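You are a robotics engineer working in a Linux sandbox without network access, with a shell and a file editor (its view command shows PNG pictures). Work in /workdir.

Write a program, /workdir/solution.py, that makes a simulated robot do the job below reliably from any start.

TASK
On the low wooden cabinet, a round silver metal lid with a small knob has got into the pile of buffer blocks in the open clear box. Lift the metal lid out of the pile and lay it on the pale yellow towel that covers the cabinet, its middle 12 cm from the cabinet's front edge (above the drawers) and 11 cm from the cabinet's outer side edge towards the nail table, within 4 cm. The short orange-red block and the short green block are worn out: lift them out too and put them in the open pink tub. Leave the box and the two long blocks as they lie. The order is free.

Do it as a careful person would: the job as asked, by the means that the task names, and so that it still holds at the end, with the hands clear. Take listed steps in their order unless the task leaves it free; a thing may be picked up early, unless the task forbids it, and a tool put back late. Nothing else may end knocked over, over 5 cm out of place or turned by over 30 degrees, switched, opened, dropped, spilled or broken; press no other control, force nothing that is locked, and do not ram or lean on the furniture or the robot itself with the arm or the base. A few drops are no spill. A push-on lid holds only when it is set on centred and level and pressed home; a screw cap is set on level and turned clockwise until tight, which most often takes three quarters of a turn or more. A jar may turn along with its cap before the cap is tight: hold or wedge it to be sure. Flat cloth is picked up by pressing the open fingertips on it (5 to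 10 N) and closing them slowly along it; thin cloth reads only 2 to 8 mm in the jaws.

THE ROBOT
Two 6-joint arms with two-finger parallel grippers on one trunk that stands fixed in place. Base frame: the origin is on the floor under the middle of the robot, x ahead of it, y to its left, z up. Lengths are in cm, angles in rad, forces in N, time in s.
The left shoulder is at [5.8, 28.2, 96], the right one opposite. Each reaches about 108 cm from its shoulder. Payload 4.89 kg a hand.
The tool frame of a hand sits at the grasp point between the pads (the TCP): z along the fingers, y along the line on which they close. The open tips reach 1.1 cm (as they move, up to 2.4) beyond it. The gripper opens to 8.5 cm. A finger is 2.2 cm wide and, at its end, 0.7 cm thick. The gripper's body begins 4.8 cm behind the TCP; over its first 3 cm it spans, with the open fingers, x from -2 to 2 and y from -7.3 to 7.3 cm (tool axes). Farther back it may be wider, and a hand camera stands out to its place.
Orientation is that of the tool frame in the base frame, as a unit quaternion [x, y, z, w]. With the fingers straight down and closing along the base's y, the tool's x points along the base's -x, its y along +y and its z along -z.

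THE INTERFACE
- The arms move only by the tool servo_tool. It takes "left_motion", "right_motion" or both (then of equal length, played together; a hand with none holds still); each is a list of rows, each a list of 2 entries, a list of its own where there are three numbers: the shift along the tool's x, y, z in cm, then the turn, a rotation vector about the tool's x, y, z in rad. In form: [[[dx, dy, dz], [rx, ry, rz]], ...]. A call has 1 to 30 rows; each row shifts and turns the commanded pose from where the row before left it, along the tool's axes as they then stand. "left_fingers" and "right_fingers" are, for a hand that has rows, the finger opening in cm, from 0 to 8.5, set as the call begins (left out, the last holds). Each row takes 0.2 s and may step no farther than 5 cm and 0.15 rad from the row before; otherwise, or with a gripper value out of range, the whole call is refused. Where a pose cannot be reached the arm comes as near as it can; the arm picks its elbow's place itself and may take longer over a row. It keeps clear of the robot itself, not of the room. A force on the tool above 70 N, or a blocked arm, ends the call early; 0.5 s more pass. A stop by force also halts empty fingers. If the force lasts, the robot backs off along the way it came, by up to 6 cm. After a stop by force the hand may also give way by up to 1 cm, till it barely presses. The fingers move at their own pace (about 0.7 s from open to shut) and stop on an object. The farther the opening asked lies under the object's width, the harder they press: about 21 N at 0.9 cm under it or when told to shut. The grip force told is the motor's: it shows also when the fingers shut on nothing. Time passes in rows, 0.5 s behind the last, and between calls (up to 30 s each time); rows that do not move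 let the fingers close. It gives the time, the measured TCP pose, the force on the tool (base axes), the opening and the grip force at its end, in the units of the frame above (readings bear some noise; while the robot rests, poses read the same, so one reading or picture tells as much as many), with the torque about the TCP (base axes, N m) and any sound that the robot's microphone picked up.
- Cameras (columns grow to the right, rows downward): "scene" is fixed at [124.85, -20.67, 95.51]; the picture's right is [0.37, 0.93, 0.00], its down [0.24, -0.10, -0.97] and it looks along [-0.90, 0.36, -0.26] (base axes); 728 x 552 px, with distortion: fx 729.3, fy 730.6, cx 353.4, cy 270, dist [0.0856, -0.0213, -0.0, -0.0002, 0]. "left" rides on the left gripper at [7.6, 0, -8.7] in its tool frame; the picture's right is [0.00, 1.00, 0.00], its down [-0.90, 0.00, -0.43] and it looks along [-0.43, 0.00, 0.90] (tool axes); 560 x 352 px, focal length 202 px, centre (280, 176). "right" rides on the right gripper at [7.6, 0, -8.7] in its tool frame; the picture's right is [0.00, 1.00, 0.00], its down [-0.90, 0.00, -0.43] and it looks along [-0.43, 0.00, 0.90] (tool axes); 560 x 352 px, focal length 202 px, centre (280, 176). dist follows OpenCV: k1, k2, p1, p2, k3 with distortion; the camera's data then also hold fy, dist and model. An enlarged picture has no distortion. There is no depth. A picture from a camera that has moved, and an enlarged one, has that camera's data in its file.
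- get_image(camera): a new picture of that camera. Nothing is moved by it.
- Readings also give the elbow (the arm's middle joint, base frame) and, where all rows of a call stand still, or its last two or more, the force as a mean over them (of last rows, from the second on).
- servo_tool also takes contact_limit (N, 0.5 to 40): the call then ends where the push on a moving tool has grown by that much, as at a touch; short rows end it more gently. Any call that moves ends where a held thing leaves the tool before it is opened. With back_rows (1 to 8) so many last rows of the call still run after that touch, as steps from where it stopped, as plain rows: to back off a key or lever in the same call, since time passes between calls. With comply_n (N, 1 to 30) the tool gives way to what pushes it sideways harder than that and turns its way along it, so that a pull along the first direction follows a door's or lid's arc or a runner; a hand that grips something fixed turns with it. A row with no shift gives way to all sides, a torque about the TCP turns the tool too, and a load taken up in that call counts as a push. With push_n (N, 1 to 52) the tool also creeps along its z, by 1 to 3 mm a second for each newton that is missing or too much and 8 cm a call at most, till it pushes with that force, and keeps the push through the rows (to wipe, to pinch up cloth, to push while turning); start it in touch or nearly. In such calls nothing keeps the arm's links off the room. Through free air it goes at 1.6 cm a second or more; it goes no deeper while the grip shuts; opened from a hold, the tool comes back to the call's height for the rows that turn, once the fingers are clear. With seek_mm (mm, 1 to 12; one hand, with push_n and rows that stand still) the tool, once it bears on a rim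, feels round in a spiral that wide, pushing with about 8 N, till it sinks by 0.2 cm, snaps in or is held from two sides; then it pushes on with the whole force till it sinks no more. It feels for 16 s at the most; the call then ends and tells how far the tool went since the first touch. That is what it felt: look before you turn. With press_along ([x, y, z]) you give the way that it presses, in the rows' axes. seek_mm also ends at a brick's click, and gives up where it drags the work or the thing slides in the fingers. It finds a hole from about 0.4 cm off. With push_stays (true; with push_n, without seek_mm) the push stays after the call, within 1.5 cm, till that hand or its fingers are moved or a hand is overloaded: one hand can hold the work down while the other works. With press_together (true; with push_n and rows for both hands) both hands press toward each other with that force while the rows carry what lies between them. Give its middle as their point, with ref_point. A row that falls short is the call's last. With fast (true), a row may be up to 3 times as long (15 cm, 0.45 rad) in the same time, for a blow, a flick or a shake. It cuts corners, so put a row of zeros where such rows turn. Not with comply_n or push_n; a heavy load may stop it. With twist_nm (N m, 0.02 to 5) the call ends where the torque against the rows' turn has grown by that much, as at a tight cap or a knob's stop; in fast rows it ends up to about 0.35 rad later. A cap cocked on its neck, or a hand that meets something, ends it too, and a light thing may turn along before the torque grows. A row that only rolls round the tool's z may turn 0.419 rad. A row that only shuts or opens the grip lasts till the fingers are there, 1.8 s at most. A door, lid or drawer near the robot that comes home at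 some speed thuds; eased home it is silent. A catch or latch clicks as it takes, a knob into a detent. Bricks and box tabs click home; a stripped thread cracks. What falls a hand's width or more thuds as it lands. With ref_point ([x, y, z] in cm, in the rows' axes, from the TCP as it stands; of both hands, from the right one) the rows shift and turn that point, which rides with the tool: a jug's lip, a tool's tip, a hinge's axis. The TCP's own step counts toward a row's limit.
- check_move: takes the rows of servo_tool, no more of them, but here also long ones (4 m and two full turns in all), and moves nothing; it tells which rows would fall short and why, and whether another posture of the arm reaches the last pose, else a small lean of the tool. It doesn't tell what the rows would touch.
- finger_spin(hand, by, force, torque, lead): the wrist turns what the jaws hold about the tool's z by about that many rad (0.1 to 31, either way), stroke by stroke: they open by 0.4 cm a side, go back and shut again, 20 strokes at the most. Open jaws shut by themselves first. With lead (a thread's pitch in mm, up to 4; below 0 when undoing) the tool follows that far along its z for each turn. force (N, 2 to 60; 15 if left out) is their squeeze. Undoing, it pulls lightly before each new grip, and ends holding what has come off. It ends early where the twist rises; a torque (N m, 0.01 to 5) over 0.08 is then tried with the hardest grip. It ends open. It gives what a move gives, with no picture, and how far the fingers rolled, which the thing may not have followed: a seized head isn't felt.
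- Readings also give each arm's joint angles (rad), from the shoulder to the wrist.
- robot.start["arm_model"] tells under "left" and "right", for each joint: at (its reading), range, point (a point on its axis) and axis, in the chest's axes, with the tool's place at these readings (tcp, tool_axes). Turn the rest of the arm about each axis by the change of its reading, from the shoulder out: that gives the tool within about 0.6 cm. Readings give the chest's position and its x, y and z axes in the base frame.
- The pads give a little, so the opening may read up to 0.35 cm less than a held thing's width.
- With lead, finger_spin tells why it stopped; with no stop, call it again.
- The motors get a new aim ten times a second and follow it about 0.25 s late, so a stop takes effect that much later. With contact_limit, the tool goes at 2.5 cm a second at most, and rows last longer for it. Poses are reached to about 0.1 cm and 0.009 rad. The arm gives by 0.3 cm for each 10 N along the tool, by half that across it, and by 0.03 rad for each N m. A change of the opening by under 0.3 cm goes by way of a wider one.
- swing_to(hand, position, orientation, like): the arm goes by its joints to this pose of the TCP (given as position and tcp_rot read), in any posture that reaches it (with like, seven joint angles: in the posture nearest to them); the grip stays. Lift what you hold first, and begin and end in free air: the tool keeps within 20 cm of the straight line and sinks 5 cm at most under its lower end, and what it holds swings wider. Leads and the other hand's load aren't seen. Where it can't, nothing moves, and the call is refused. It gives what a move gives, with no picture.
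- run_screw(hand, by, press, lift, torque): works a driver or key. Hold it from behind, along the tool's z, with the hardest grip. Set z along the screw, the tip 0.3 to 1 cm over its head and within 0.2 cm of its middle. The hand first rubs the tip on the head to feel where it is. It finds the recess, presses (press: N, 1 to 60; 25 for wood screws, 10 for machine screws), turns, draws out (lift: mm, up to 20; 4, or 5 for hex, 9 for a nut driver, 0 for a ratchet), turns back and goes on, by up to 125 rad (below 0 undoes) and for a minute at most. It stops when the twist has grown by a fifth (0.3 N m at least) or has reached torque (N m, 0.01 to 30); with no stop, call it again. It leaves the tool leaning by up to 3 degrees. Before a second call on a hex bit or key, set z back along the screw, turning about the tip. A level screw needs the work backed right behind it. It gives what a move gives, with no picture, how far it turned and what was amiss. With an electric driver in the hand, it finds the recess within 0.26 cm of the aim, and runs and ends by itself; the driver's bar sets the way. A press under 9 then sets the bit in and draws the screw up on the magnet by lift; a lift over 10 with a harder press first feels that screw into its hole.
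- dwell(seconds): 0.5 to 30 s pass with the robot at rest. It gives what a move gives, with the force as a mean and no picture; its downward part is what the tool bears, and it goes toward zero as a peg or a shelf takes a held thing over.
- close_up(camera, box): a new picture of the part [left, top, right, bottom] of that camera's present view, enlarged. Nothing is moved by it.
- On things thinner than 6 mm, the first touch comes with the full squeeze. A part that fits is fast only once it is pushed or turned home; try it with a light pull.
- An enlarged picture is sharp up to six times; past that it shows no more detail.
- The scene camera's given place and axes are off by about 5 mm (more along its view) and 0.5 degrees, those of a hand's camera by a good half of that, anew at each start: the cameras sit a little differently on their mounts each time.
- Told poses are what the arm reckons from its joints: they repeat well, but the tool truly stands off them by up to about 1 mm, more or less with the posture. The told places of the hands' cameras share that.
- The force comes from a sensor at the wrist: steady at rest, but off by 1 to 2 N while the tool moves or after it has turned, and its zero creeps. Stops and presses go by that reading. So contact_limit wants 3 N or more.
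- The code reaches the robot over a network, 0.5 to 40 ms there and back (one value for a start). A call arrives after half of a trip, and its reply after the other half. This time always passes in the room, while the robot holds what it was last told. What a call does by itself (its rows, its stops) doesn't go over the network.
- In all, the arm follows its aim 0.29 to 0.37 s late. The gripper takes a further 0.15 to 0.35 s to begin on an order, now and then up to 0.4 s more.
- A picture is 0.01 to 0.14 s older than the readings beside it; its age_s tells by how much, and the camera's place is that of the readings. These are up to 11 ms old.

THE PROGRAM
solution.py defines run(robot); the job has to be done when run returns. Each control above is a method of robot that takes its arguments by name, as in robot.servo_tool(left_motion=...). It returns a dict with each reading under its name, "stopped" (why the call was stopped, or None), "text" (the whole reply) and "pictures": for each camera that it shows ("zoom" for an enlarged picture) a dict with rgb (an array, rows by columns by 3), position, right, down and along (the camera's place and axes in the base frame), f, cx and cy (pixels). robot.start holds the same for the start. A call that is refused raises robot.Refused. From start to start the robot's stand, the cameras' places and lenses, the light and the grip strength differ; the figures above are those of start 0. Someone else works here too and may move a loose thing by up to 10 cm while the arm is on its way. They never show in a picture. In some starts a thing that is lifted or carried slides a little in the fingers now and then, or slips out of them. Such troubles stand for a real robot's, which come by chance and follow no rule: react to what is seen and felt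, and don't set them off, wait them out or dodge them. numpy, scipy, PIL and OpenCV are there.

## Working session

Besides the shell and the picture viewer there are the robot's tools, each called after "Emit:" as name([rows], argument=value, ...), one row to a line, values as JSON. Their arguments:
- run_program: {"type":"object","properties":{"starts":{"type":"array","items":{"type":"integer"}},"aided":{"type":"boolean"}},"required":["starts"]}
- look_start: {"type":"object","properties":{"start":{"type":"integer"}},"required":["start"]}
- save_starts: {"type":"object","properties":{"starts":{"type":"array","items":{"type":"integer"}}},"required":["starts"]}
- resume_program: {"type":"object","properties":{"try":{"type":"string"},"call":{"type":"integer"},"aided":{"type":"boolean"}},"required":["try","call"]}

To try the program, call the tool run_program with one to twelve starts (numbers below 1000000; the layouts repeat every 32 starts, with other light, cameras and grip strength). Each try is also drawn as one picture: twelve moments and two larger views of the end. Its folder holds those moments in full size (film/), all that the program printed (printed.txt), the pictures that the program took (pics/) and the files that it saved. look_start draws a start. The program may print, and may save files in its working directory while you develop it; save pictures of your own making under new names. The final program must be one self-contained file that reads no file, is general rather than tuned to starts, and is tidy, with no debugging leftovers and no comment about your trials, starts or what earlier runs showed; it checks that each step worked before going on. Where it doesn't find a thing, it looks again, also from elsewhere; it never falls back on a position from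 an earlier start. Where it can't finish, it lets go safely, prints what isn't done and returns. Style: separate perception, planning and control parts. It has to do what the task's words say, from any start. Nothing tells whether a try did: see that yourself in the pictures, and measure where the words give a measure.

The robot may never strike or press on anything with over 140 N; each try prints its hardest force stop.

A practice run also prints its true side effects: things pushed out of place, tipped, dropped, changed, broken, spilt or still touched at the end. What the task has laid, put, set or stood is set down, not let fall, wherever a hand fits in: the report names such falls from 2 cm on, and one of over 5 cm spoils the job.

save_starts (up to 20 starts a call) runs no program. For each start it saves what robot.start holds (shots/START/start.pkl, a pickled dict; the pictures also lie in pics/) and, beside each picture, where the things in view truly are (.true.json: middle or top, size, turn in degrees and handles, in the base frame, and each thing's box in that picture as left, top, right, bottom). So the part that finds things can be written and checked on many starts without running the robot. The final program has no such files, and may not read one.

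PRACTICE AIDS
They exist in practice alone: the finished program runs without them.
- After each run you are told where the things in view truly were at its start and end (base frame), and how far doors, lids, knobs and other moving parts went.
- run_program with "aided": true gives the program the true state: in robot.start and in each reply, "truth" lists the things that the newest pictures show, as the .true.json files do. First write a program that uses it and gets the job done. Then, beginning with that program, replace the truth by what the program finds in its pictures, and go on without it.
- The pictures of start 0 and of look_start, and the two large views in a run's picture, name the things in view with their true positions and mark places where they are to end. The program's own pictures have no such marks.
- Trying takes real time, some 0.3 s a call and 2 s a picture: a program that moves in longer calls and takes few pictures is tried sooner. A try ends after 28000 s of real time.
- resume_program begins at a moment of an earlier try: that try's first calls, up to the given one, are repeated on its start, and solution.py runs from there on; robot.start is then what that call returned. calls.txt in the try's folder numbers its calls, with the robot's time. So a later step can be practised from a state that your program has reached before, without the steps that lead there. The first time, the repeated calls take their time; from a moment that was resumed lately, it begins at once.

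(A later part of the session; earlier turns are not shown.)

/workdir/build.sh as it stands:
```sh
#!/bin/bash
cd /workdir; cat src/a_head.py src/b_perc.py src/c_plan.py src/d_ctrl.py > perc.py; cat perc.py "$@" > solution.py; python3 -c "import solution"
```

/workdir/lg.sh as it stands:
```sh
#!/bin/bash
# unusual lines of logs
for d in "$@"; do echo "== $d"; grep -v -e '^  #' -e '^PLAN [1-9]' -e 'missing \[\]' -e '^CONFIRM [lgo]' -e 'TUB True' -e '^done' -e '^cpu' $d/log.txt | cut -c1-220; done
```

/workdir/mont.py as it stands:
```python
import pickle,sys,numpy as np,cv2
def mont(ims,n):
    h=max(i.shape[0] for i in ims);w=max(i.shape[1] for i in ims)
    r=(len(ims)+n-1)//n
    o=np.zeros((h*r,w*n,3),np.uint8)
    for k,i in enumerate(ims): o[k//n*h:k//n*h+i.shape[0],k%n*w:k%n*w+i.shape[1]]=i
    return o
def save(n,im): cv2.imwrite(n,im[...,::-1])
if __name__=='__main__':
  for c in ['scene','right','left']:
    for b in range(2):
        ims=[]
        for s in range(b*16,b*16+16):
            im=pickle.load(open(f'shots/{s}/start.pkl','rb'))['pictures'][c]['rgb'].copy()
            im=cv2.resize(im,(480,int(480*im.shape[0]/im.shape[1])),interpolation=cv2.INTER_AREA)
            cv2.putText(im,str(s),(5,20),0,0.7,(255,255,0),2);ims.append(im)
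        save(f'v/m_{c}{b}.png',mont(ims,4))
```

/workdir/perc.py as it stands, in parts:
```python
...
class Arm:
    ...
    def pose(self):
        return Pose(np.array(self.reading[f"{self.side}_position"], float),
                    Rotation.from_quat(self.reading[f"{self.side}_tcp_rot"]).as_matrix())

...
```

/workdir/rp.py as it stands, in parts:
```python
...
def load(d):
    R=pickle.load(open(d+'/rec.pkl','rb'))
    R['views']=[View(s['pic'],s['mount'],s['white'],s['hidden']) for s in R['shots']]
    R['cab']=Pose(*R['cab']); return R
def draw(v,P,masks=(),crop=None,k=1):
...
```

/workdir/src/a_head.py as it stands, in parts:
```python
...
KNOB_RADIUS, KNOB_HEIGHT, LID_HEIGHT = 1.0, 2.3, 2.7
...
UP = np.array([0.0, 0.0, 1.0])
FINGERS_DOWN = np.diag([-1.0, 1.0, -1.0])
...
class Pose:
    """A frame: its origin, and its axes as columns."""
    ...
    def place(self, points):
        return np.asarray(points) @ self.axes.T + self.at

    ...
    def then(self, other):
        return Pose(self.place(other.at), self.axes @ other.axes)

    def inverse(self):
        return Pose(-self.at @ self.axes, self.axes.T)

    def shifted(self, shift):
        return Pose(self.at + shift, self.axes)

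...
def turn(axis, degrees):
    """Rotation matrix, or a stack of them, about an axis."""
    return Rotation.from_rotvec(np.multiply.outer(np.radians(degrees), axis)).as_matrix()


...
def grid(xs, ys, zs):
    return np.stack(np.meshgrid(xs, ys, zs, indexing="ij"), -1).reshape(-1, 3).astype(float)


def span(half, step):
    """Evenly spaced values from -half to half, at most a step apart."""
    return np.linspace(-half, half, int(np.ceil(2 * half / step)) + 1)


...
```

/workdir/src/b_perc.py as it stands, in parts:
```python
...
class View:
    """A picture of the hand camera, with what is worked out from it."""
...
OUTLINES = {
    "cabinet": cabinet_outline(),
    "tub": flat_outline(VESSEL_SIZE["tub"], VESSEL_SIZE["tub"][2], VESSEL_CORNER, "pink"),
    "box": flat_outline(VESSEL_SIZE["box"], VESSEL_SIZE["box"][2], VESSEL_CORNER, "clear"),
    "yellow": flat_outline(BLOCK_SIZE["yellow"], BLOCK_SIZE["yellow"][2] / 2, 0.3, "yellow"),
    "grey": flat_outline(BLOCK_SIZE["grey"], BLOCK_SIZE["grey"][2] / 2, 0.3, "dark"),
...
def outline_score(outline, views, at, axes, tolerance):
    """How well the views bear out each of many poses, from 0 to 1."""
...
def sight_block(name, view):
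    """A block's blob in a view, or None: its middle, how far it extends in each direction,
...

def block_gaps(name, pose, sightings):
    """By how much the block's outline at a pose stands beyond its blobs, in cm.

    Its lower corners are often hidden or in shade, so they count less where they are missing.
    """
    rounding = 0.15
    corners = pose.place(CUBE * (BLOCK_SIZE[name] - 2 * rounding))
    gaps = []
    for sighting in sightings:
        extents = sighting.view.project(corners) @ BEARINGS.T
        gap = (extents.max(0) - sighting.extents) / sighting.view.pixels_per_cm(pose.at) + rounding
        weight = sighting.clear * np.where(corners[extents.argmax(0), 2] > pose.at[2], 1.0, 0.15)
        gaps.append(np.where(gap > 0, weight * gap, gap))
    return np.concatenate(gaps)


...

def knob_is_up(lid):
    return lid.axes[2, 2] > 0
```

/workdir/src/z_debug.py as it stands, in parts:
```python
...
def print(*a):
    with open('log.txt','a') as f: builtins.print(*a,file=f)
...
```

Emit:
run_program(starts=[48,49,50,51,52,53,54,55,56,57,58,59])

```text
start 48: the program ran to its end; ended at 164 s after 87 calls; force stops 0; side effects: none; picture: runs/009_start48/film.png
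truly, at the start (base frame, cm): plug middle [70.2, 13.5, 66.0], turned 1.0 degrees; cream cabinet towel middle [69.2, -3.4, 59.8], its own corners [[52.7, -25.2, 59.8], [82.7, -25.5, 60.1], [84.3, 16.7, 59.8], [54.4, 17.3, 59.8]], 100% lying open; green buffer block middle [60.2, 13.3, 63.3], turned 0.0 degrees; pink tub middle [61.2, -3.1, 62.1], turned 0.0 degrees; orange buffer block middle [60.2, 9.2, 62.7], turned 0.0 degrees; first chair outer armrest middle [63.5, 43.8, 68.0], turned to -0.0 degrees (shut 0.0, open 100.0); clear tool box middle [65.0, 11.0, 63.3], turned 0.0 degrees; grey buffer block middle [67.0, 12.7, 61.7], turned 1.0 degrees; yellow buffer block middle [67.0, 9.6, 61.7], turned 0.0 degrees
truly, at the end (base frame, cm): plug middle [64.8, -17.0, 61.4], turned 64.0 degrees; cream cabinet towel middle [69.2, -3.4, 59.8], its own corners [[52.7, -25.2, 59.8], [82.7, -25.5, 60.1], [84.3, 16.7, 59.8], [54.4, 17.3, 59.8]], 100% lying open; green buffer block middle [61.4, -5.2, 63.2], turned 0.0 degrees; pink tub middle [61.2, -3.2, 62.1], turned 0.0 degrees; orange buffer block middle [61.4, -1.1, 62.7], turned -90.0 degrees; yellow buffer block middle [67.1, 9.6, 61.7], turned 0.0 degrees; clear tool box middle [65.0, 10.9, 63.3], turned 0.0 degrees; grey buffer block middle [67.0, 12.6, 61.7], turned 1.0 degrees; first cabinet top drawer middle [66.1, -3.7, 49.8], slid to 0.0 (shut 0.0, open 26.0); first chair outer armrest middle [63.5, 43.8, 68.0], turned to -0.0 degrees (shut 0.0, open 100.0)
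truly, parts that move: first chair outer armrest turns from 0 (shut) to 100 (open) degrees: -0 at the start, -0 to -0 on the way, -0 at the end; first cabinet top drawer slides from 0 (shut) to 260 (open) mm: 0 at the start, 0 to 0 on the way, 0 at the end; first cabinet second drawer slides from 0 (shut) to 260 (open) mm: 0 at the start, 0 to 0 on the way, 0 at the end; first cabinet third drawer slides from 0 (shut) to 260 (open) mm: 0 at the start, 0 to 0 on the way, 0 at the end

start 49: the program ran to its end; ended at 164 s after 87 calls; force stops 0; side effects: none; picture: runs/009_start49/film.png
truly, at the start (base frame, cm): plug middle [65.2, 13.5, 66.0], turned 1.0 degrees; cream cabinet towel middle [64.2, -3.4, 59.8], its own corners [[47.7, -25.2, 59.8], [77.7, -25.5, 60.1], [79.3, 16.7, 59.8], [49.4, 17.3, 59.8]], 100% lying open; green buffer block middle [55.2, 13.3, 63.3], turned 0.0 degrees; pink tub middle [56.2, -3.1, 62.1], turned 0.0 degrees; orange buffer block middle [55.2, 9.2, 62.7], turned 0.0 degrees; first chair outer armrest middle [58.5, 43.8, 68.0], turned to -0.0 degrees (shut 0.0, open 100.0); grey buffer block middle [62.0, 12.7, 61.7], turned 1.0 degrees; clear tool box middle [60.0, 11.0, 63.3], turned 0.0 degrees; yellow buffer block middle [62.0, 9.6, 61.7], turned 0.0 degrees; first cabinet top drawer middle [61.1, -3.7, 49.8], slid to 0.0 (shut 0.0, open 26.0)
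truly, at the end (base frame, cm): plug middle [59.7, -17.0, 61.4], turned 63.0 degrees; cream cabinet towel middle [64.2, -3.4, 59.8], its own corners [[47.7, -25.2, 59.8], [77.7, -25.5, 60.1], [79.3, 16.7, 59.8], [49.4, 17.3, 59.8]], 100% lying open; green buffer block middle [56.6, -5.3, 63.2], turned 0.0 degrees; pink tub middle [56.3, -3.1, 62.1], turned 0.0 degrees; orange buffer block middle [56.5, -0.9, 62.7], turned -91.0 degrees; yellow buffer block middle [62.0, 9.6, 61.7], turned 0.0 degrees; clear tool box middle [60.0, 11.0, 63.3], turned 0.0 degrees; grey buffer block middle [62.0, 12.6, 61.7], turned 1.0 degrees; first cabinet top drawer middle [61.1, -3.7, 49.8], slid to 0.0 (shut 0.0, open 26.0); first chair outer armrest middle [58.5, 43.8, 68.0], turned to -0.0 degrees (shut 0.0, open 100.0)
truly, parts that move: first chair outer armrest turns from 0 (shut) to 100 (open) degrees: -0 at the start, -0 to -0 on the way, -0 at the end; first cabinet top drawer slides from 0 (shut) to 260 (open) mm: 0 at the start, 0 to 0 on the way, 0 at the end; first cabinet second drawer slides from 0 (shut) to 260 (open) mm: 0 at the start, 0 to 0 on the way, 0 at the end; first cabinet third drawer slides from 0 (shut) to 260 (open) mm: 0 at the start, 0 to 0 on the way, 0 at the end

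start 50: the program ran to its end; ended at 157 s after 87 calls; force stops 0; side effects: none; picture: runs/009_start50/film.png
truly, at the start (base frame, cm): plug middle [70.2, 18.5, 66.0], turned 1.0 degrees; cream cabinet towel middle [69.2, 1.6, 59.8], its own corners [[52.7, -20.2, 59.8], [82.7, -20.5, 60.1], [84.3, 21.7, 59.8], [54.4, 22.3, 59.8]], 100% lying open; green buffer block middle [60.2, 18.3, 63.3], turned 0.0 degrees; pink tub middle [61.2, 1.9, 62.1], turned 0.0 degrees; orange buffer block middle [60.2, 14.2, 62.7], turned 0.0 degrees; first chair outer armrest middle [63.5, 48.8, 68.0], turned to -0.0 degrees (shut 0.0, open 100.0); grey buffer block middle [67.0, 17.7, 61.7], turned 1.0 degrees; clear tool box middle [65.0, 16.0, 63.3], turned 0.0 degrees; yellow buffer block middle [67.0, 14.6, 61.7], turned 0.0 degrees
truly, at the end (base frame, cm): plug middle [64.9, -11.9, 61.4], turned 62.0 degrees; cream cabinet towel middle [69.2, 1.6, 59.8], its own corners [[52.7, -20.2, 59.8], [82.7, -20.5, 60.1], [84.3, 21.7, 59.8], [54.4, 22.3, 59.8]], 100% lying open; green buffer block middle [61.6, -0.3, 63.2], turned 0.0 degrees; pink tub middle [61.3, 1.8, 62.1], turned 0.0 degrees; orange buffer block middle [61.6, 3.9, 62.7], turned 0.0 degrees; yellow buffer block middle [67.0, 14.5, 61.7], turned 0.0 degrees; clear tool box middle [65.0, 15.9, 63.3], turned 0.0 degrees; grey buffer block middle [67.0, 17.6, 61.7], turned 1.0 degrees; first cabinet top drawer middle [66.1, 1.3, 49.8], slid to 0.0 (shut 0.0, open 26.0); first chair outer armrest middle [63.5, 48.8, 68.0], turned to -0.0 degrees (shut 0.0, open 100.0)
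truly, parts that move: first chair outer armrest turns from 0 (shut) to 100 (open) degrees: -0 at the start, -0 to -0 on the way, -0 at the end; first cabinet top drawer slides from 0 (shut) to 260 (open) mm: 0 at the start, 0 to 0 on the way, 0 at the end; first cabinet second drawer slides from 0 (shut) to 260 (open) mm: 0 at the start, 0 to 0 on the way, 0 at the end; first cabinet third drawer slides from 0 (shut) to 260 (open) mm: 0 at the start, 0 to 0 on the way, 0 at the end

start 51: the program ran to its end; ended at 160 s after 87 calls; force stops 0; side effects: none; picture: runs/009_start51/film.png
truly, at the start (base frame, cm): plug middle [65.2, 18.5, 66.0], turned 1.0 degrees; cream cabinet towel middle [64.2, 1.6, 59.8], its own corners [[47.7, -20.2, 59.8], [77.7, -20.5, 60.1], [79.3, 21.7, 59.8], [49.4, 22.3, 59.8]], 100% lying open; green buffer block middle [55.2, 18.3, 63.3], turned 0.0 degrees; pink tub middle [56.2, 1.9, 62.1], turned 0.0 degrees; orange buffer block middle [55.2, 14.2, 62.7], turned 0.0 degrees; first chair outer armrest middle [58.5, 48.8, 68.0], turned to -0.0 degrees (shut 0.0, open 100.0); grey buffer block middle [62.0, 17.7, 61.7], turned 1.0 degrees; clear tool box middle [60.0, 16.0, 63.3], turned 0.0 degrees; yellow buffer block middle [62.0, 14.6, 61.7], turned 0.0 degrees; first cabinet top drawer middle [61.1, 1.3, 49.8], slid to 0.0 (shut 0.0, open 26.0)
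truly, at the end (base frame, cm): plug middle [60.0, -11.9, 61.4], turned 70.0 degrees; cream cabinet towel middle [64.2, 1.6, 59.8], its own corners [[47.7, -20.2, 59.8], [77.7, -20.5, 60.1], [79.3, 21.7, 59.8], [49.4, 22.3, 59.8]], 100% lying open; green buffer block middle [56.7, -0.4, 63.2], turned 0.0 degrees; pink tub middle [56.2, 1.8, 62.1], turned 0.0 degrees; orange buffer block middle [56.6, 4.0, 62.7], turned 0.0 degrees; yellow buffer block middle [62.1, 14.6, 61.7], turned 0.0 degrees; clear tool box middle [60.0, 16.0, 63.3], turned 0.0 degrees; grey buffer block middle [62.0, 17.7, 61.7], turned 2.0 degrees; first cabinet top drawer middle [61.1, 1.3, 49.8], slid to 0.0 (shut 0.0, open 26.0); first chair outer armrest middle [58.5, 48.8, 68.0], turned to -0.0 degrees (shut 0.0, open 100.0)
truly, parts that move: first chair outer armrest turns from 0 (shut) to 100 (open) degrees: -0 at the start, -0 to -0 on the way, -0 at the end; first cabinet top drawer slides from 0 (shut) to 260 (open) mm: 0 at the start, 0 to 0 on the way, 0 at the end; first cabinet second drawer slides from 0 (shut) to 260 (open) mm: 0 at the start, 0 to 0 on the way, 0 at the end; first cabinet third drawer slides from 0 (shut) to 260 (open) mm: 0 at the start, 0 to 0 on the way, 0 at the end

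start 52: the program ran to its end; ended at 154 s after 87 calls; force stops 0; side effects: none; picture: runs/009_start52/film.png
truly, at the start (base frame, cm): plug middle [75.2, 18.5, 66.0], turned 1.0 degrees; cream cabinet towel middle [74.2, 1.6, 59.8], its own corners [[57.7, -20.2, 59.8], [87.7, -20.5, 60.1], [89.3, 21.7, 59.8], [59.4, 22.3, 59.8]], 100% lying open; green buffer block middle [65.2, 18.3, 63.3], turned 0.0 degrees; pink tub middle [66.2, 1.9, 62.1], turned 0.0 degrees; orange buffer block middle [65.2, 14.2, 62.7], turned 0.0 degrees; first chair outer armrest middle [68.5, 48.8, 68.0], turned to -0.0 degrees (shut 0.0, open 100.0); grey buffer block middle [72.0, 17.7, 61.7], turned 1.0 degrees; clear tool box middle [70.0, 16.0, 63.3], turned 0.0 degrees; yellow buffer block middle [72.0, 14.6, 61.7], turned 0.0 degrees
truly, at the end (base frame, cm): plug middle [70.0, -11.8, 61.4], turned 71.0 degrees; cream cabinet towel middle [74.2, 1.6, 59.8], its own corners [[57.7, -20.2, 59.8], [87.7, -20.5, 60.1], [89.3, 21.7, 59.8], [59.4, 22.3, 59.8]], 100% lying open; green buffer block middle [66.4, -0.3, 63.2], turned 0.0 degrees; pink tub middle [66.2, 1.8, 62.1], turned 0.0 degrees; orange buffer block middle [66.4, 3.9, 62.7], turned 1.0 degrees; yellow buffer block middle [72.0, 14.5, 61.7], turned 0.0 degrees; clear tool box middle [70.0, 15.9, 63.3], turned 0.0 degrees; grey buffer block middle [71.9, 17.6, 61.7], turned 2.0 degrees; first cabinet top drawer middle [71.1, 1.3, 49.8], slid to 0.0 (shut 0.0, open 26.0); first chair outer armrest middle [68.5, 48.8, 68.0], turned to -0.0 degrees (shut 0.0, open 100.0)
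truly, parts that move: first chair outer armrest turns from 0 (shut) to 100 (open) degrees: -0 at the start, -0 to -0 on the way, -0 at the end; first cabinet top drawer slides from 0 (shut) to 260 (open) mm: 0 at the start, 0 to 0 on the way, 0 at the end; first cabinet second drawer slides from 0 (shut) to 260 (open) mm: 0 at the start, 0 to 0 on the way, 0 at the end; first cabinet third drawer slides from 0 (shut) to 260 (open) mm: 0 at the start, 0 to 0 on the way, 0 at the end

start 53: the program ran to its end; ended at 161 s after 87 calls; force stops 0; side effects: none; picture: runs/009_start53/film.png
truly, at the start (base frame, cm): plug middle [75.2, 13.5, 66.0], turned 1.0 degrees; cream cabinet towel middle [74.2, -3.4, 59.8], its own corners [[57.7, -25.2, 59.8], [87.7, -25.5, 60.1], [89.3, 16.7, 59.8], [59.4, 17.3, 59.8]], 100% lying open; green buffer block middle [65.2, 13.3, 63.3], turned 0.0 degrees; pink tub middle [66.2, -3.1, 62.1], turned 0.0 degrees; orange buffer block middle [65.2, 9.2, 62.7], turned 0.0 degrees; first chair outer armrest middle [68.5, 43.8, 68.0], turned to -0.0 degrees (shut 0.0, open 100.0); grey buffer block middle [72.0, 12.7, 61.7], turned 1.0 degrees; clear tool box middle [70.0, 11.0, 63.3], turned 0.0 degrees; yellow buffer block middle [72.0, 9.6, 61.7], turned 0.0 degrees
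truly, at the end (base frame, cm): plug middle [70.0, -16.9, 61.4], turned 77.0 degrees; cream cabinet towel middle [74.2, -3.4, 59.8], its own corners [[57.6, -25.2, 59.8], [87.7, -25.5, 60.1], [89.3, 16.7, 59.8], [59.4, 17.3, 59.8]], 100% lying open; green buffer block middle [66.5, -5.4, 63.2], turned 1.0 degrees; pink tub middle [66.2, -3.2, 62.1], turned 0.0 degrees; orange buffer block middle [66.4, -1.2, 62.7], turned -90.0 degrees; yellow buffer block middle [72.0, 9.6, 61.7], turned 0.0 degrees; clear tool box middle [70.0, 10.9, 63.3], turned 0.0 degrees; grey buffer block middle [71.9, 12.6, 61.7], turned 2.0 degrees; first cabinet top drawer middle [71.1, -3.7, 49.8], slid to 0.0 (shut 0.0, open 26.0); first chair outer armrest middle [68.5, 43.8, 68.0], turned to -0.0 degrees (shut 0.0, open 100.0)
truly, parts that move: first chair outer armrest turns from 0 (shut) to 100 (open) degrees: -0 at the start, -0 to -0 on the way, -0 at the end; first cabinet top drawer slides from 0 (shut) to 260 (open) mm: 0 at the start, 0 to 0 on the way, 0 at the end; first cabinet second drawer slides from 0 (shut) to 260 (open) mm: 0 at the start, 0 to 0 on the way, 0 at the end; first cabinet third drawer slides from 0 (shut) to 260 (open) mm: 0 at the start, 0 to 0 on the way, 0 at the end

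start 54: the program ran to its end; ended at 159 s after 87 calls; force stops 0; side effects: none; picture: runs/009_start54/film.png
truly, at the start (base frame, cm): plug middle [70.2, 8.5, 66.0], turned 1.0 degrees; cream cabinet towel middle [69.2, -8.4, 59.8], its own corners [[52.7, -30.2, 59.8], [82.7, -30.5, 60.1], [84.3, 11.7, 59.8], [54.4, 12.3, 59.8]], 100% lying open; green buffer block middle [60.2, 8.3, 63.3], turned 0.0 degrees; pink tub middle [61.2, -8.1, 62.1], turned 0.0 degrees; orange buffer block middle [60.2, 4.2, 62.7], turned 0.0 degrees; first chair outer armrest middle [63.5, 38.8, 68.0], turned to -0.0 degrees (shut 0.0, open 100.0); clear tool box middle [65.0, 6.0, 63.3], turned 0.0 degrees; grey buffer block middle [67.0, 7.7, 61.7], turned 1.0 degrees; yellow buffer block middle [67.0, 4.6, 61.7], turned 0.0 degrees
truly, at the end (base frame, cm): plug middle [64.9, -22.0, 61.4], turned 71.0 degrees; cream cabinet towel middle [68.9, -8.4, 59.8], its own corners [[52.2, -30.0, 59.8], [82.1, -30.5, 60.1], [84.3, 11.6, 59.8], [54.4, 12.3, 59.8]], 100% lying open; green buffer block middle [61.6, -10.4, 63.2], turned -1.0 degrees; pink tub middle [61.2, -8.3, 62.1], turned 0.0 degrees; orange buffer block middle [61.4, -6.1, 62.7], turned 1.0 degrees; yellow buffer block middle [67.0, 4.5, 61.7], turned 0.0 degrees; clear tool box middle [65.0, 5.9, 63.3], turned 0.0 degrees; grey buffer block middle [66.9, 7.6, 61.7], turned 2.0 degrees; first cabinet top drawer middle [66.1, -8.7, 49.8], slid to 0.0 (shut 0.0, open 26.0); first chair outer armrest middle [63.5, 38.8, 68.0], turned to -0.0 degrees (shut 0.0, open 100.0)
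truly, parts that move: first chair outer armrest turns from 0 (shut) to 100 (open) degrees: -0 at the start, -0 to -0 on the way, -0 at the end; first cabinet top drawer slides from 0 (shut) to 260 (open) mm: 0 at the start, 0 to 0 on the way, 0 at the end; first cabinet second drawer slides from 0 (shut) to 260 (open) mm: 0 at the start, 0 to 0 on the way, 0 at the end; first cabinet third drawer slides from 0 (shut) to 260 (open) mm: 0 at the start, 0 to 0 on the way, 0 at the end

start 55: the program ran to its end; ended at 165 s after 87 calls; force stops 0; side effects: none; picture: runs/009_start55/film.png
truly, at the start (base frame, cm): plug middle [65.2, 8.5, 66.0], turned 1.0 degrees; cream cabinet towel middle [64.2, -8.4, 59.8], its own corners [[47.7, -30.2, 59.8], [77.7, -30.5, 60.1], [79.3, 11.7, 59.8], [49.4, 12.3, 59.8]], 100% lying open; green buffer block middle [55.2, 8.3, 63.3], turned 0.0 degrees; pink tub middle [56.2, -8.1, 62.1], turned 0.0 degrees; orange buffer block middle [55.2, 4.2, 62.7], turned 0.0 degrees; first chair outer armrest middle [58.5, 38.8, 68.0], turned to -0.0 degrees (shut 0.0, open 100.0); grey buffer block middle [62.0, 7.7, 61.7], turned 1.0 degrees; clear tool box middle [60.0, 6.0, 63.3], turned 0.0 degrees; yellow buffer block middle [62.0, 4.6, 61.7], turned 0.0 degrees
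truly, at the end (base frame, cm): plug middle [59.8, -22.0, 61.4], turned 62.0 degrees; cream cabinet towel middle [64.2, -8.4, 59.8], its own corners [[47.7, -30.2, 59.8], [77.7, -30.5, 60.1], [79.3, 11.7, 59.8], [49.4, 12.3, 59.8]], 100% lying open; green buffer block middle [56.5, -10.2, 63.2], turned 1.0 degrees; pink tub middle [56.3, -8.1, 62.1], turned 1.0 degrees; orange buffer block middle [56.4, -6.1, 62.7], turned -90.0 degrees; yellow buffer block middle [62.0, 4.5, 61.7], turned 0.0 degrees; clear tool box middle [60.0, 5.9, 63.3], turned 0.0 degrees; grey buffer block middle [62.0, 7.6, 61.7], turned 1.0 degrees; first cabinet top drawer middle [61.1, -8.7, 49.8], slid to 0.0 (shut 0.0, open 26.0); first chair outer armrest middle [58.5, 38.8, 68.0], turned to -0.0 degrees (shut 0.0, open 100.0)
truly, parts that move: first chair outer armrest turns from 0 (shut) to 100 (open) degrees: -0 at the start, -0 to -0 on the way, -0 at the end; first cabinet top drawer slides from 0 (shut) to 260 (open) mm: 0 at the start, 0 to 0 on the way, 0 at the end; first cabinet second drawer slides from 0 (shut) to 260 (open) mm: 0 at the start, 0 to 0 on the way, 0 at the end; first cabinet third drawer slides from 0 (shut) to 260 (open) mm: 0 at the start, 0 to 0 on the way, 0 at the end

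start 56: the program ran to its end; ended at 160 s after 87 calls; force stops 0; side effects: none; picture: runs/009_start56/film.png
truly, at the start (base frame, cm): plug middle [75.2, 13.5, 66.0], turned 1.0 degrees; cream cabinet towel middle [74.2, -3.4, 59.8], its own corners [[57.7, -25.2, 59.8], [87.7, -25.5, 60.1], [89.3, 16.7, 59.8], [59.4, 17.3, 59.8]], 100% lying open; green buffer block middle [65.2, 13.3, 63.3], turned 0.0 degrees; pink tub middle [66.2, -3.1, 62.1], turned 0.0 degrees; orange buffer block middle [65.2, 9.2, 62.7], turned 0.0 degrees; first chair outer armrest middle [68.5, 43.8, 68.0], turned to -0.0 degrees (shut 0.0, open 100.0); grey buffer block middle [72.0, 12.7, 61.7], turned 1.0 degrees; clear tool box middle [70.0, 11.0, 63.3], turned 0.0 degrees; first cabinet top drawer middle [71.1, -3.7, 49.8], slid to 0.0 (shut 0.0, open 26.0); yellow buffer block middle [72.0, 9.6, 61.7], turned 0.0 degrees
truly, at the end (base frame, cm): plug middle [69.8, -17.0, 61.4], turned 61.0 degrees; cream cabinet towel middle [74.2, -3.4, 59.8], its own corners [[57.7, -25.2, 59.8], [87.7, -25.5, 60.1], [89.3, 16.7, 59.8], [59.4, 17.3, 59.8]], 100% lying open; green buffer block middle [66.4, -5.4, 63.2], turned 1.0 degrees; pink tub middle [66.2, -3.2, 62.1], turned 0.0 degrees; orange buffer block middle [66.5, -1.1, 62.7], turned 0.0 degrees; yellow buffer block middle [72.0, 9.6, 61.7], turned 0.0 degrees; clear tool box middle [70.0, 11.0, 63.3], turned 0.0 degrees; grey buffer block middle [72.0, 12.6, 61.7], turned 1.0 degrees; first cabinet top drawer middle [71.1, -3.7, 49.8], slid to 0.0 (shut 0.0, open 26.0); first chair outer armrest middle [68.5, 43.8, 68.0], turned to -0.0 degrees (shut 0.0, open 100.0)
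truly, parts that move: first chair outer armrest turns from 0 (shut) to 100 (open) degrees: -0 at the start, -0 to -0 on the way, -0 at the end; first cabinet top drawer slides from 0 (shut) to 260 (open) mm: 0 at the start, 0 to 0 on the way, 0 at the end; first cabinet second drawer slides from 0 (shut) to 260 (open) mm: 0 at the start, 0 to 0 on the way, 0 at the end; first cabinet third drawer slides from 0 (shut) to 260 (open) mm: 0 at the start, 0 to 0 on the way, 0 at the end

start 57: the program ran to its end; ended at 158 s after 87 calls; force stops 0; side effects: none; picture: runs/009_start57/film.png
truly, at the start (base frame, cm): plug middle [70.2, 8.5, 66.0], turned 1.0 degrees; cream cabinet towel middle [69.2, -8.4, 59.8], its own corners [[52.7, -30.2, 59.8], [82.7, -30.5, 60.1], [84.3, 11.7, 59.8], [54.4, 12.3, 59.8]], 100% lying open; green buffer block middle [60.2, 8.3, 63.3], turned 0.0 degrees; pink tub middle [61.2, -8.1, 62.1], turned 0.0 degrees; orange buffer block middle [60.2, 4.2, 62.7], turned 0.0 degrees; first chair outer armrest middle [63.5, 38.8, 68.0], turned to -0.0 degrees (shut 0.0, open 100.0); grey buffer block middle [67.0, 7.7, 61.7], turned 1.0 degrees; clear tool box middle [65.0, 6.0, 63.3], turned 0.0 degrees; yellow buffer block middle [67.0, 4.6, 61.7], turned 0.0 degrees
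truly, at the end (base frame, cm): plug middle [65.0, -21.8, 61.4], turned 72.0 degrees; cream cabinet towel middle [69.2, -8.4, 59.8], its own corners [[52.7, -30.2, 59.8], [82.7, -30.5, 60.1], [84.3, 11.7, 59.8], [54.4, 12.3, 59.8]], 100% lying open; green buffer block middle [61.7, -10.3, 63.2], turned 1.0 degrees; pink tub middle [61.3, -8.2, 62.1], turned 0.0 degrees; orange buffer block middle [61.6, -6.1, 62.7], turned 0.0 degrees; yellow buffer block middle [67.0, 4.6, 61.7], turned 0.0 degrees; clear tool box middle [65.0, 5.9, 63.3], turned 0.0 degrees; grey buffer block middle [66.9, 7.6, 61.7], turned 2.0 degrees; first cabinet top drawer middle [66.1, -8.7, 49.8], slid to 0.0 (shut 0.0, open 26.0); first chair outer armrest middle [63.5, 38.8, 68.0], turned to -0.0 degrees (shut 0.0, open 100.0)
truly, parts that move: first chair outer armrest turns from 0 (shut) to 100 (open) degrees: -0 at the start, -0 to -0 on the way, -0 at the end; first cabinet top drawer slides from 0 (shut) to 260 (open) mm: 0 at the start, 0 to 0 on the way, 0 at the end; first cabinet second drawer slides from 0 (shut) to 260 (open) mm: 0 at the start, 0 to 0 on the way, 0 at the end; first cabinet third drawer slides from 0 (shut) to 260 (open) mm: 0 at the start, 0 to 0 on the way, 0 at the end

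start 58: the program ran to its end; ended at 157 s after 87 calls; force stops 0; side effects: none; picture: runs/009_start58/film.png
truly, at the start (base frame, cm): plug middle [65.2, 8.5, 66.0], turned 1.0 degrees; cream cabinet towel middle [64.2, -8.4, 59.8], its own corners [[47.7, -30.2, 59.8], [77.7, -30.5, 60.1], [79.3, 11.7, 59.8], [49.4, 12.3, 59.8]], 100% lying open; green buffer block middle [55.2, 8.3, 63.3], turned 0.0 degrees; pink tub middle [56.2, -8.1, 62.1], turned 0.0 degrees; orange buffer block middle [55.2, 4.2, 62.7], turned 0.0 degrees; first chair outer armrest middle [58.5, 38.8, 68.0], turned to -0.0 degrees (shut 0.0, open 100.0); grey buffer block middle [62.0, 7.7, 61.7], turned 1.0 degrees; clear tool box middle [60.0, 6.0, 63.3], turned 0.0 degrees; yellow buffer block middle [62.0, 4.6, 61.7], turned 0.0 degrees; first cabinet top drawer middle [61.1, -8.7, 49.8], slid to 0.0 (shut 0.0, open 26.0)
truly, at the end (base frame, cm): plug middle [59.7, -22.1, 61.4], turned 73.0 degrees; cream cabinet towel middle [64.2, -8.4, 59.8], its own corners [[47.7, -30.2, 59.8], [77.7, -30.5, 60.1], [79.3, 11.7, 59.8], [49.4, 12.3, 59.8]], 100% lying open; green buffer block middle [56.4, -10.3, 63.2], turned 0.0 degrees; pink tub middle [56.1, -8.2, 62.1], turned 0.0 degrees; orange buffer block middle [56.4, -6.0, 62.7], turned 1.0 degrees; yellow buffer block middle [62.0, 4.5, 61.7], turned 0.0 degrees; clear tool box middle [60.0, 5.9, 63.3], turned 0.0 degrees; grey buffer block middle [61.9, 7.6, 61.7], turned 1.0 degrees; first chair outer armrest middle [58.5, 38.8, 68.0], turned to -0.0 degrees (shut 0.0, open 100.0)
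truly, parts that move: first chair outer armrest turns from 0 (shut) to 100 (open) degrees: -0 at the start, -0 to -0 on the way, -0 at the end; first cabinet top drawer slides from 0 (shut) to 260 (open) mm: 0 at the start, 0 to 0 on the way, 0 at the end; first cabinet second drawer slides from 0 (shut) to 260 (open) mm: 0 at the start, 0 to 0 on the way, 0 at the end; first cabinet third drawer slides from 0 (shut) to 260 (open) mm: 0 at the start, 0 to 0 on the way, 0 at the end

start 59: the program ran to its end; ended at 157 s after 86 calls; force stops 0; side effects: none; picture: runs/009_start59/film.png
truly, at the start (base frame, cm): plug middle [70.2, 8.5, 66.0], turned 1.0 degrees; cream cabinet towel middle [69.2, -8.4, 59.8], its own corners [[52.7, -30.2, 59.8], [82.7, -30.5, 60.1], [84.3, 11.7, 59.8], [54.4, 12.3, 59.8]], 100% lying open; green buffer block middle [60.2, 8.3, 63.3], turned 0.0 degrees; pink tub middle [61.2, -8.1, 62.1], turned 0.0 degrees; orange buffer block middle [60.2, 4.2, 62.7], turned 0.0 degrees; first chair outer armrest middle [63.5, 38.8, 68.0], turned to -0.0 degrees (shut 0.0, open 100.0); clear tool box middle [65.0, 6.0, 63.3], turned 0.0 degrees; grey buffer block middle [67.0, 7.7, 61.7], turned 1.0 degrees; yellow buffer block middle [67.0, 4.6, 61.7], turned 0.0 degrees; first cabinet top drawer middle [66.1, -8.7, 49.8], slid to 0.0 (shut 0.0, open 26.0)
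truly, at the end (base frame, cm): plug middle [65.5, -22.1, 61.4], turned 57.0 degrees; cream cabinet towel middle [67.9, -8.6, 59.8], its own corners [[50.0, -29.4, 59.2], [79.8, -30.5, 60.0], [84.3, 10.6, 59.8], [54.5, 12.3, 59.8]], 100% lying open; green buffer block middle [61.0, -10.3, 63.2], turned -2.0 degrees; pink tub middle [60.8, -8.3, 62.1], turned -3.0 degrees; orange buffer block middle [61.2, -6.2, 62.7], turned -3.0 degrees; yellow buffer block middle [67.0, 4.4, 61.7], turned -1.0 degrees; clear tool box middle [65.0, 5.9, 63.3], turned -1.0 degrees; grey buffer block middle [67.0, 7.5, 61.7], turned 1.0 degrees; first cabinet top drawer middle [66.1, -8.7, 49.8], slid to 0.0 (shut 0.0, open 26.0); first chair outer armrest middle [63.5, 38.8, 68.0], turned to -0.0 degrees (shut 0.0, open 100.0)
truly, parts that move: first chair outer armrest turns from 0 (shut) to 100 (open) degrees: -0 at the start, -0 to -0 on the way, -0 at the end; first cabinet top drawer slides from 0 (shut) to 260 (open) mm: 0 at the start, 0 to 0 on the way, 0 at the end; first cabinet second drawer slides from 0 (shut) to 260 (open) mm: 0 at the start, 0 to 0 on the way, 0 at the end; first cabinet third drawer slides from 0 (shut) to 260 (open) mm: 0 at the start, 0 to 0 on the way, 0 at the end
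```

```bash
cd /workdir && ./lg.sh runs/009_* | grep -v '^=='; sed -n '15,32p' runs/009_start59/log.txt | cut -c1-150; for d in runs/009_*; do grep -A4 -m1 'TUB True' $d/log.txt | tail -3 | cut -c1-110 | awk '{printf "%s | ", $0}' | sed 's/  */ /g; s/\[[-0-9. ]*\. *\]//g; s/(right hand)[^|]*//g'; echo; done; cat > t7.py <<'EOF'
from rp import *
ims=[]
for s in (59,54,48):
    R=load(f'runs/009_start{s}')
    for i,sh in enumerate(R['shots']):
        if sh['who']=='check_tub': ims.append(cv2.resize(sh['pic']['rgb'][120:280,190:370],None,fx=2,fy=2,interpolation=cv2.INTER_CUBIC))
save('v/a.png',mont(ims,3))
EOF
python3 t7.py
```

```text
PLAN 15 (array([70.29,  7.16, 67.96]), array([-57.,  37.,   2.]), 2.0, 3.7, -1.0)
  #26 t=45.3 [70.45, 3.96, 72.26] [-57.  37.   2.] [-0.6, -0.4, 0.3] 3.69 
CONFIRM lid [70.23  8.41 66.23] t38
  #28 t=46.8 [70.42, 3.77, 72.22] [-58.  38.   2.] [-0.3, -0.3, 0.4] 3.69 
  #29 t=49.6 [70.34, 7.06, 67.95] [-57.  38.   2.] [-0.2, 0.1, 0.0] 3.69 feel
  #30 t=51.5 [70.33, 7.05, 67.94] [-57.  38.   2.] [-0.2, -0.1, 0.1] 2.08 
  #31 t=53.6 [70.28, 7.06, 73.06] [-57.  38.   2.] [0.2, 0.1, -0.9] 2.08 
PLAN 6 (array([ 64.88, -22.02,  63.66]), array([-0., -0.,  0.]), 2.08, 3.38, -0.0)
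  #33 t=57.9 [69.81, -22.0, 73.25] [-0. -0.  0.] [-0.2, 0.5, -1.1] 2.12 
TUB True
  #35 t=60.0 [64.97, -21.96, 73.24] [-0. -0.  0.] [0.5, 0.2, -1.2] 2.08 
  #36 t=64.4 [64.84, -22.03, 64.99] [ 0. -0.  0.] [-0.3, 0.1, -0.7] 2.08 feel stopped in row 18 (right hand): the force on the tool changed by as much
  #37 t=66.0 [64.84, -22.03, 65.0] [ 0. -0.  0.] [-0.5, 0.1, 0.1] 3.35 
  #38 t=68.7 [64.91, -22.06, 78.16] [ 0. -0.  0.] [-0.7, -0.1, -0.8] 3.35 
  #39 t=70.6 [67.97, -18.71, 89.13] [-1. -0.  0.] [-0.5, 0.1, -0.2] 8.53 
  #41 t=73.1 [66.14, 4.26, 88.19] [-0.  0. -0.] [0.1, -0.5, 0.2] 8.53 
  #43 t=76.8 [73.11, -2.77, 85.15] [-91.   0.   0.] [-2.6, 0.5, -0.6] 8.53 
SURVEY goal [ 64.84 -22.03  60.13] missing [] tub [60.76 -8.23 62.23] t0 | lid [ 65.48 -22.15  61.38] t1 | green [60.22  8.12 63.54] t0 | orange [60.1
 #36 t=63.3 [64.74, -16.96, 64.43]  [-0.4, 0.0, -0.2] 2.08 feel | #37 t=65.2 [64.76, -16.99, 63.65]  [-0.1, 0.1, -0.8] 2.08 feel | #38 t=67.1 [64.76, -16.98, 63.65]  [0.1, 0.2, -0.5] 3.44 | 
 #36 t=62.6 [59.77, -17.07, 64.42]  [-0.3, 0.3, 0.3] 2.03 feel | #37 t=64.3 [59.73, -17.05, 63.8]  [-0.1, 0.1, -0.5] 2.03 feel | #38 t=66.0 [59.73, -17.05, 63.8]  [-0.3, 0.1, -0.1] 3.31 | 
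 #36 t=62.1 [64.96, -11.95, 64.38]  [-0.8, -1.1, 0.7] 2.09 feel | #37 t=63.9 [64.87, -11.9, 63.56]  [1.1, 0.9, -0.8] 2.09 feel | #38 t=65.6 [64.87, -11.9, 63.56]  [-0.4, 0.9, -1.4] 3.41 | 
 #36 t=63.1 [59.94, -11.88, 64.18]  [-0.2, 0.1, -0.5] 2.03 feel | #37 t=64.9 [59.95, -11.86, 63.56]  [-0.5, 0.1, 0.8] 2.03 feel | #38 t=66.6 [59.95, -11.86, 63.56]  [-0.1, -0.3, 0.5] 3.39 | 
 #36 t=61.9 [69.95, -11.9, 64.14]  [-0.4, 0.0, 0.0] 2.01 feel | #37 t=63.5 [69.88, -11.81, 63.54]  [0.9, 0.0, -0.1] 2.01 feel | #38 t=65.1 [69.92, -11.78, 63.48]  [0.3, -0.2, 0.1] 3.29 | 
 #36 t=62.6 [69.87, -16.89, 64.43]  [-0.5, -0.1, -0.6] 2.04 feel | #37 t=64.4 [69.91, -16.88, 63.65]  [1.3, 0.8, 1.3] 2.04 feel | #38 t=66.1 [69.88, -16.89, 63.62]  [0.3, -0.2, -0.1] 3.35 | 
 #36 t=64.4 [64.73, -21.99, 64.39]  [-0.1, 0.3, -0.5] 2.05 feel | #37 t=66.3 [64.78, -22.0, 63.71]  [1.6, 0.4, 2.6] 2.05 feel | #38 t=68.0 [64.75, -21.99, 63.62]  [0.2, 0.1, -0.3] 3.37 | 
 #36 t=64.1 [59.7, -22.17, 64.38]  [-0.4, -0.1, -0.1] 2.08 feel | #37 t=65.8 [59.74, -22.1, 63.67]  [-0.2, 0.0, -0.6] 2.08 feel | #38 t=67.9 [59.73, -22.1, 63.67]  [0.0, -0.1, 0.0] 3.4 | 
 #36 t=64.7 [69.87, -17.05, 64.44]  [0.3, 0.0, 0.0] 2.08 feel | #37 t=66.6 [69.76, -16.96, 63.59]  [0.0, 0.3, 0.8] 2.08 feel | #38 t=68.2 [69.75, -16.96, 63.55]  [-0.6, 0.0, -0.1] 3.43 | 
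 #36 t=63.6 [64.85, -21.91, 64.22]  [0.0, -0.4, 0.1] 2.0 feel | #37 t=65.5 [64.82, -21.89, 63.8]  [-1.4, 1.7, 0.9] 2.0 feel stopped in row 5 | #38 t=67.1 [64.81, -21.97, 63.71]  [-0.5, 0.0, -0.6] 3.28 | 
 #36 t=63.5 [59.76, -22.09, 64.33]  [-0.2, 0.3, 0.4] 2.0 feel | #37 t=65.1 [59.76, -22.08, 63.66]  [-0.2, 0.0, 0.2] 2.0 feel | #38 t=66.8 [59.75, -22.08, 63.66]  [0.4, -0.4, -0.5] 3.28 | 
 #36 t=64.4 [64.84, -22.03, 64.99]  [-0.3, 0.1, -0.7] 2.08 feel stopped in row 18 | #37 t=66.0 [64.84, -22.03, 65.0]  [-0.5, 0.1, 0.1] 3.35 | #38 t=68.7 [64.91, -22.06, 78.16]  [-0.7, -0.1, -0.8] 3.35 | 
```

View /workdir/v/a.png

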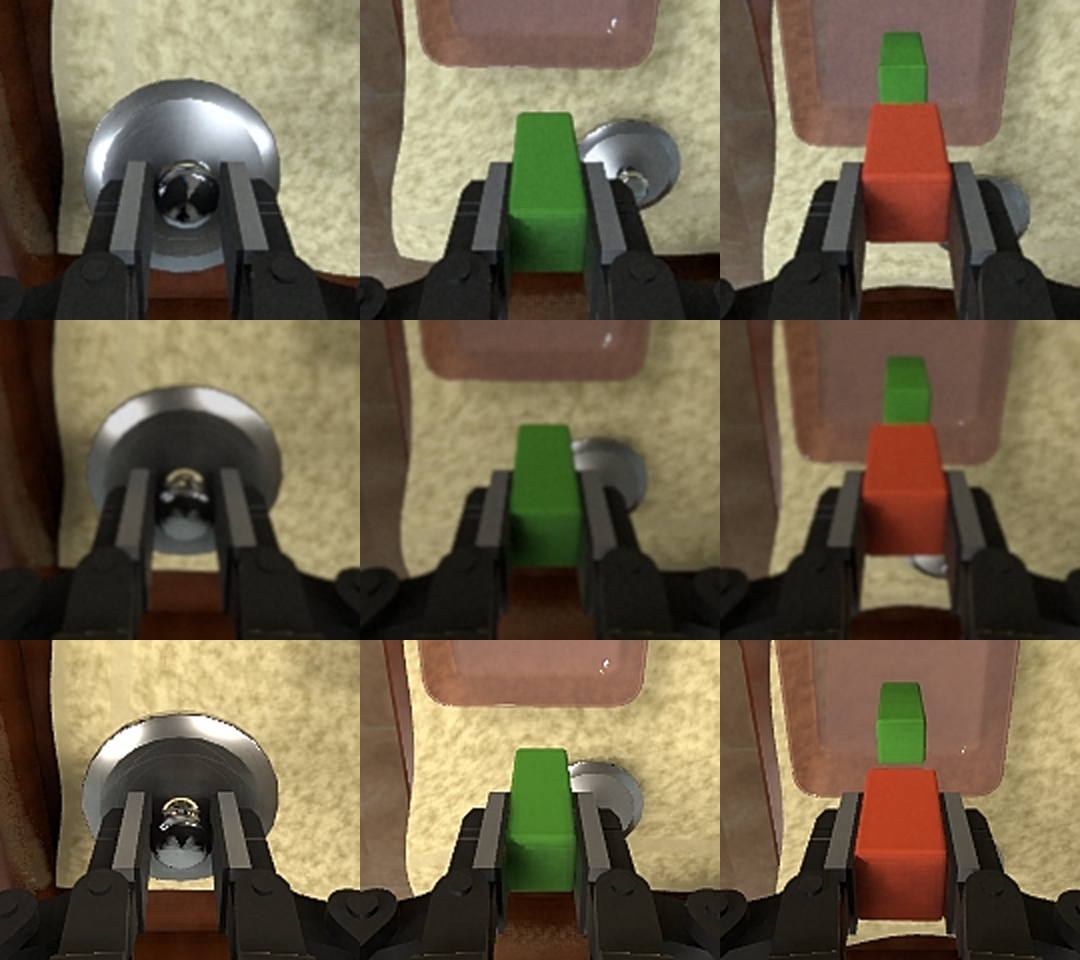

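```bash
cd /workdir && python3 - <<'EOF'
s=open('src/b_perc.py').read()
s=s.replace('''def knob_is_up(lid):''','''def find_in_hand(name, held, view, tool):
    """The pose in the tool frame of a thing that may have slid or swung between the pads.

    Gives the pose held itself unless the view clearly shows another.
    """
    if name == "lid":
        pivot = held.place((KNOB_HEIGHT if held.at[2] > 3 else 0.0) * UP)

        def merits(poses):
            at, axes = np.array([p.at for p in poses]), np.array([p.axes for p in poses])
            return outline_score(OUTLINES["lid and knob"], [view], at, axes, 0.15)
    else:
        pivot, sighting = held.at, sight_block(name, view)
        if sighting is None:
            return held

        def merits(poses):
            gaps = np.array([block_gaps(name, pose, [sighting], 1.0) for pose in poses])
            return np.mean(1 / (1 + (gaps / 0.15) ** 2), -1)

    def slid(x, z, swing):
        change = Pose(pivot + [x, 0, z], turn([0, 1, 0], 25 * swing))
        return change.then(held.shifted(-pivot))

    best = np.zeros(3)
    for half, step in ((1.6, 0.25), (0.2, 0.07)):
        slides = best + grid(*[span(half, step)] * 3)
        scores = merits([tool.then(slid(*slide)) for slide in slides])
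        best = slides[np.argmax(scores - 0.05 * np.linalg.norm(slides, axis=1))]
    return best, scores.max(), merits([tool.then(held)])[0], slid(*best)


def knob_is_up(lid):''')
s=s.replace('def block_gaps(name, pose, sightings):','def block_gaps(name, pose, sightings, low_weight=0.15):').replace('''        weight = sighting.clear * np.where(corners[extents.argmax(0), 2] > pose.at[2], 1.0, 0.15)
        gaps.append(np.where(gap > 0, weight * gap, gap))''','''        weight = np.where(corners[extents.argmax(0), 2] > pose.at[2], 1.0, low_weight)
        gaps.append(np.where(gap > 0, sighting.clear * weight * gap, gap))''')
open('src/b_perc.py','w').write(s)
EOF
./build.sh src/z_debug.py; cat >> rp.py <<'EOF'
_s=pickle.load(open('shots/0/start.pkl','rb')); _p=_s['pictures']['right']
CAM=Pose(np.array(_s['right_position'],float),Rotation.from_quat(_s['right_tcp_rot']).as_matrix()).inverse().then(View(_p,np.zeros(6),None,[]).told)
def tool_of(v): return v.told.then(CAM.inverse())
EOF
cat > t7.py <<'EOF'
from rp import *
ims=[]
H={'lid':Pose(np.array([0,0,3.53]),FINGERS_DOWN),'green':Pose(np.array([0,0,2.6]),FINGERS_DOWN),'orange':Pose(np.array([0,0,2.0]),FINGERS_DOWN)}
for d in sorted(glob.glob('runs/009_*')):
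    R=load(d); o=[]
    for n,sh in zip(H,[sh for sh in R['shots'] if sh['who']=='check_tub']):
        v=View(sh['pic'],sh['mount'],sh['white'],sh['hidden'][:-1]); T=tool_of(v); t0=time.time()
        b,sc,s0,p=find_in_hand(n,H[n],v,T); o.append(f"{b*[1,1,25]} {sc:.2f}/{s0:.2f} {time.time()-t0:.1f}s")
        if d[-2:] in ('59','54','48'): 
            im=draw(v,{'lid and knob' if n=='lid' else n:T.then(p)},[] if n=='lid' else [n],None,3); im[cv2.resize(np.uint8(~v.in_sight),None,fx=3,fy=3)>0,0]+=60; ims.append(im[400:760,660:1020])
    print(d[-2:],*o,sep=' | ')
save('v/a.png',mont(ims,3))
EOF
python3 t7.py
```

```text
48 | [-0.06 -0.01 -9.23] 0.79/0.46 0.3s | [-0.01 -0.17 -1.41] 0.92/0.83 0.2s | [-0.37 -0.37  1.41] 1.00/0.72 0.2s
49 | [  0.01  -0.01 -10.9 ] 0.84/0.55 0.2s | [-0.17 -0.01 -1.92] 0.99/0.78 0.1s | [-0.3  -0.3   1.41] 1.00/0.76 0.1s
50 | [  0.12   0.01 -10.9 ] 0.80/0.68 0.2s | [-0.12 -0.01 -1.41] 0.97/0.84 0.2s | [ 0.42  0.57 -7.56] 0.99/0.70 0.1s
51 | [-0.12 -0.19 -7.56] 0.84/0.44 0.4s | [-0.26  0.01 -1.41] 0.96/0.70 0.2s | [0.19 0.3  1.41] 0.98/0.77 0.5s
52 | [-0.19 -0.06  0.26] 0.79/0.58 0.3s | [-0.12  0.01 -3.08] 0.95/0.77 0.2s | [ 0.19  0.37 -0.26] 0.98/0.76 0.1s
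53 | [ 0.12 -0.12 -9.23] 0.82/0.70 0.5s | [-0.19 -0.06 -1.41] 0.97/0.74 0.5s | [-0.17 -0.32 -0.26] 0.99/0.75 0.2s
54 | [ 0.06  0.01 -9.23] 0.83/0.69 0.5s | [-0.17  0.17 -0.26] 0.99/0.90 0.2s | [0.12 0.19 1.41] 0.96/0.82 0.4s
55 | [-0.12 -0.08 -5.9 ] 0.81/0.56 0.3s | [-0.17  0.06 -1.92] 0.98/0.81 0.4s | [-0.3  -0.3   3.08] 1.00/0.78 0.4s
56 | [-0.06 -0.08 -6.41] 0.82/0.61 0.2s | [-0.17 -0.01 -1.92] 0.99/0.78 0.2s | [ 0.19  0.44 -0.26] 0.98/0.76 0.2s
57 | [-0.24 -0.32 -1.92] 0.83/0.42 0.2s | [-0.12  0.06 -3.08] 0.98/0.81 0.2s | [ 0.19  0.44 -0.26] 0.98/0.77 0.2s
58 | [-0.3   0.06  3.08] 0.84/0.58 0.2s | [-0.01  0.01 -1.41] 0.97/0.95 0.2s | [ 0.32  0.73 -6.41] 0.99/0.70 0.2s
59 | [ -0.19   0.73 -19.87] 0.81/0.34 0.2s | [-0.17  0.06 -0.26] 0.99/0.86 0.2s | [0.26 0.42 1.41] 0.99/0.71 0.2s
```

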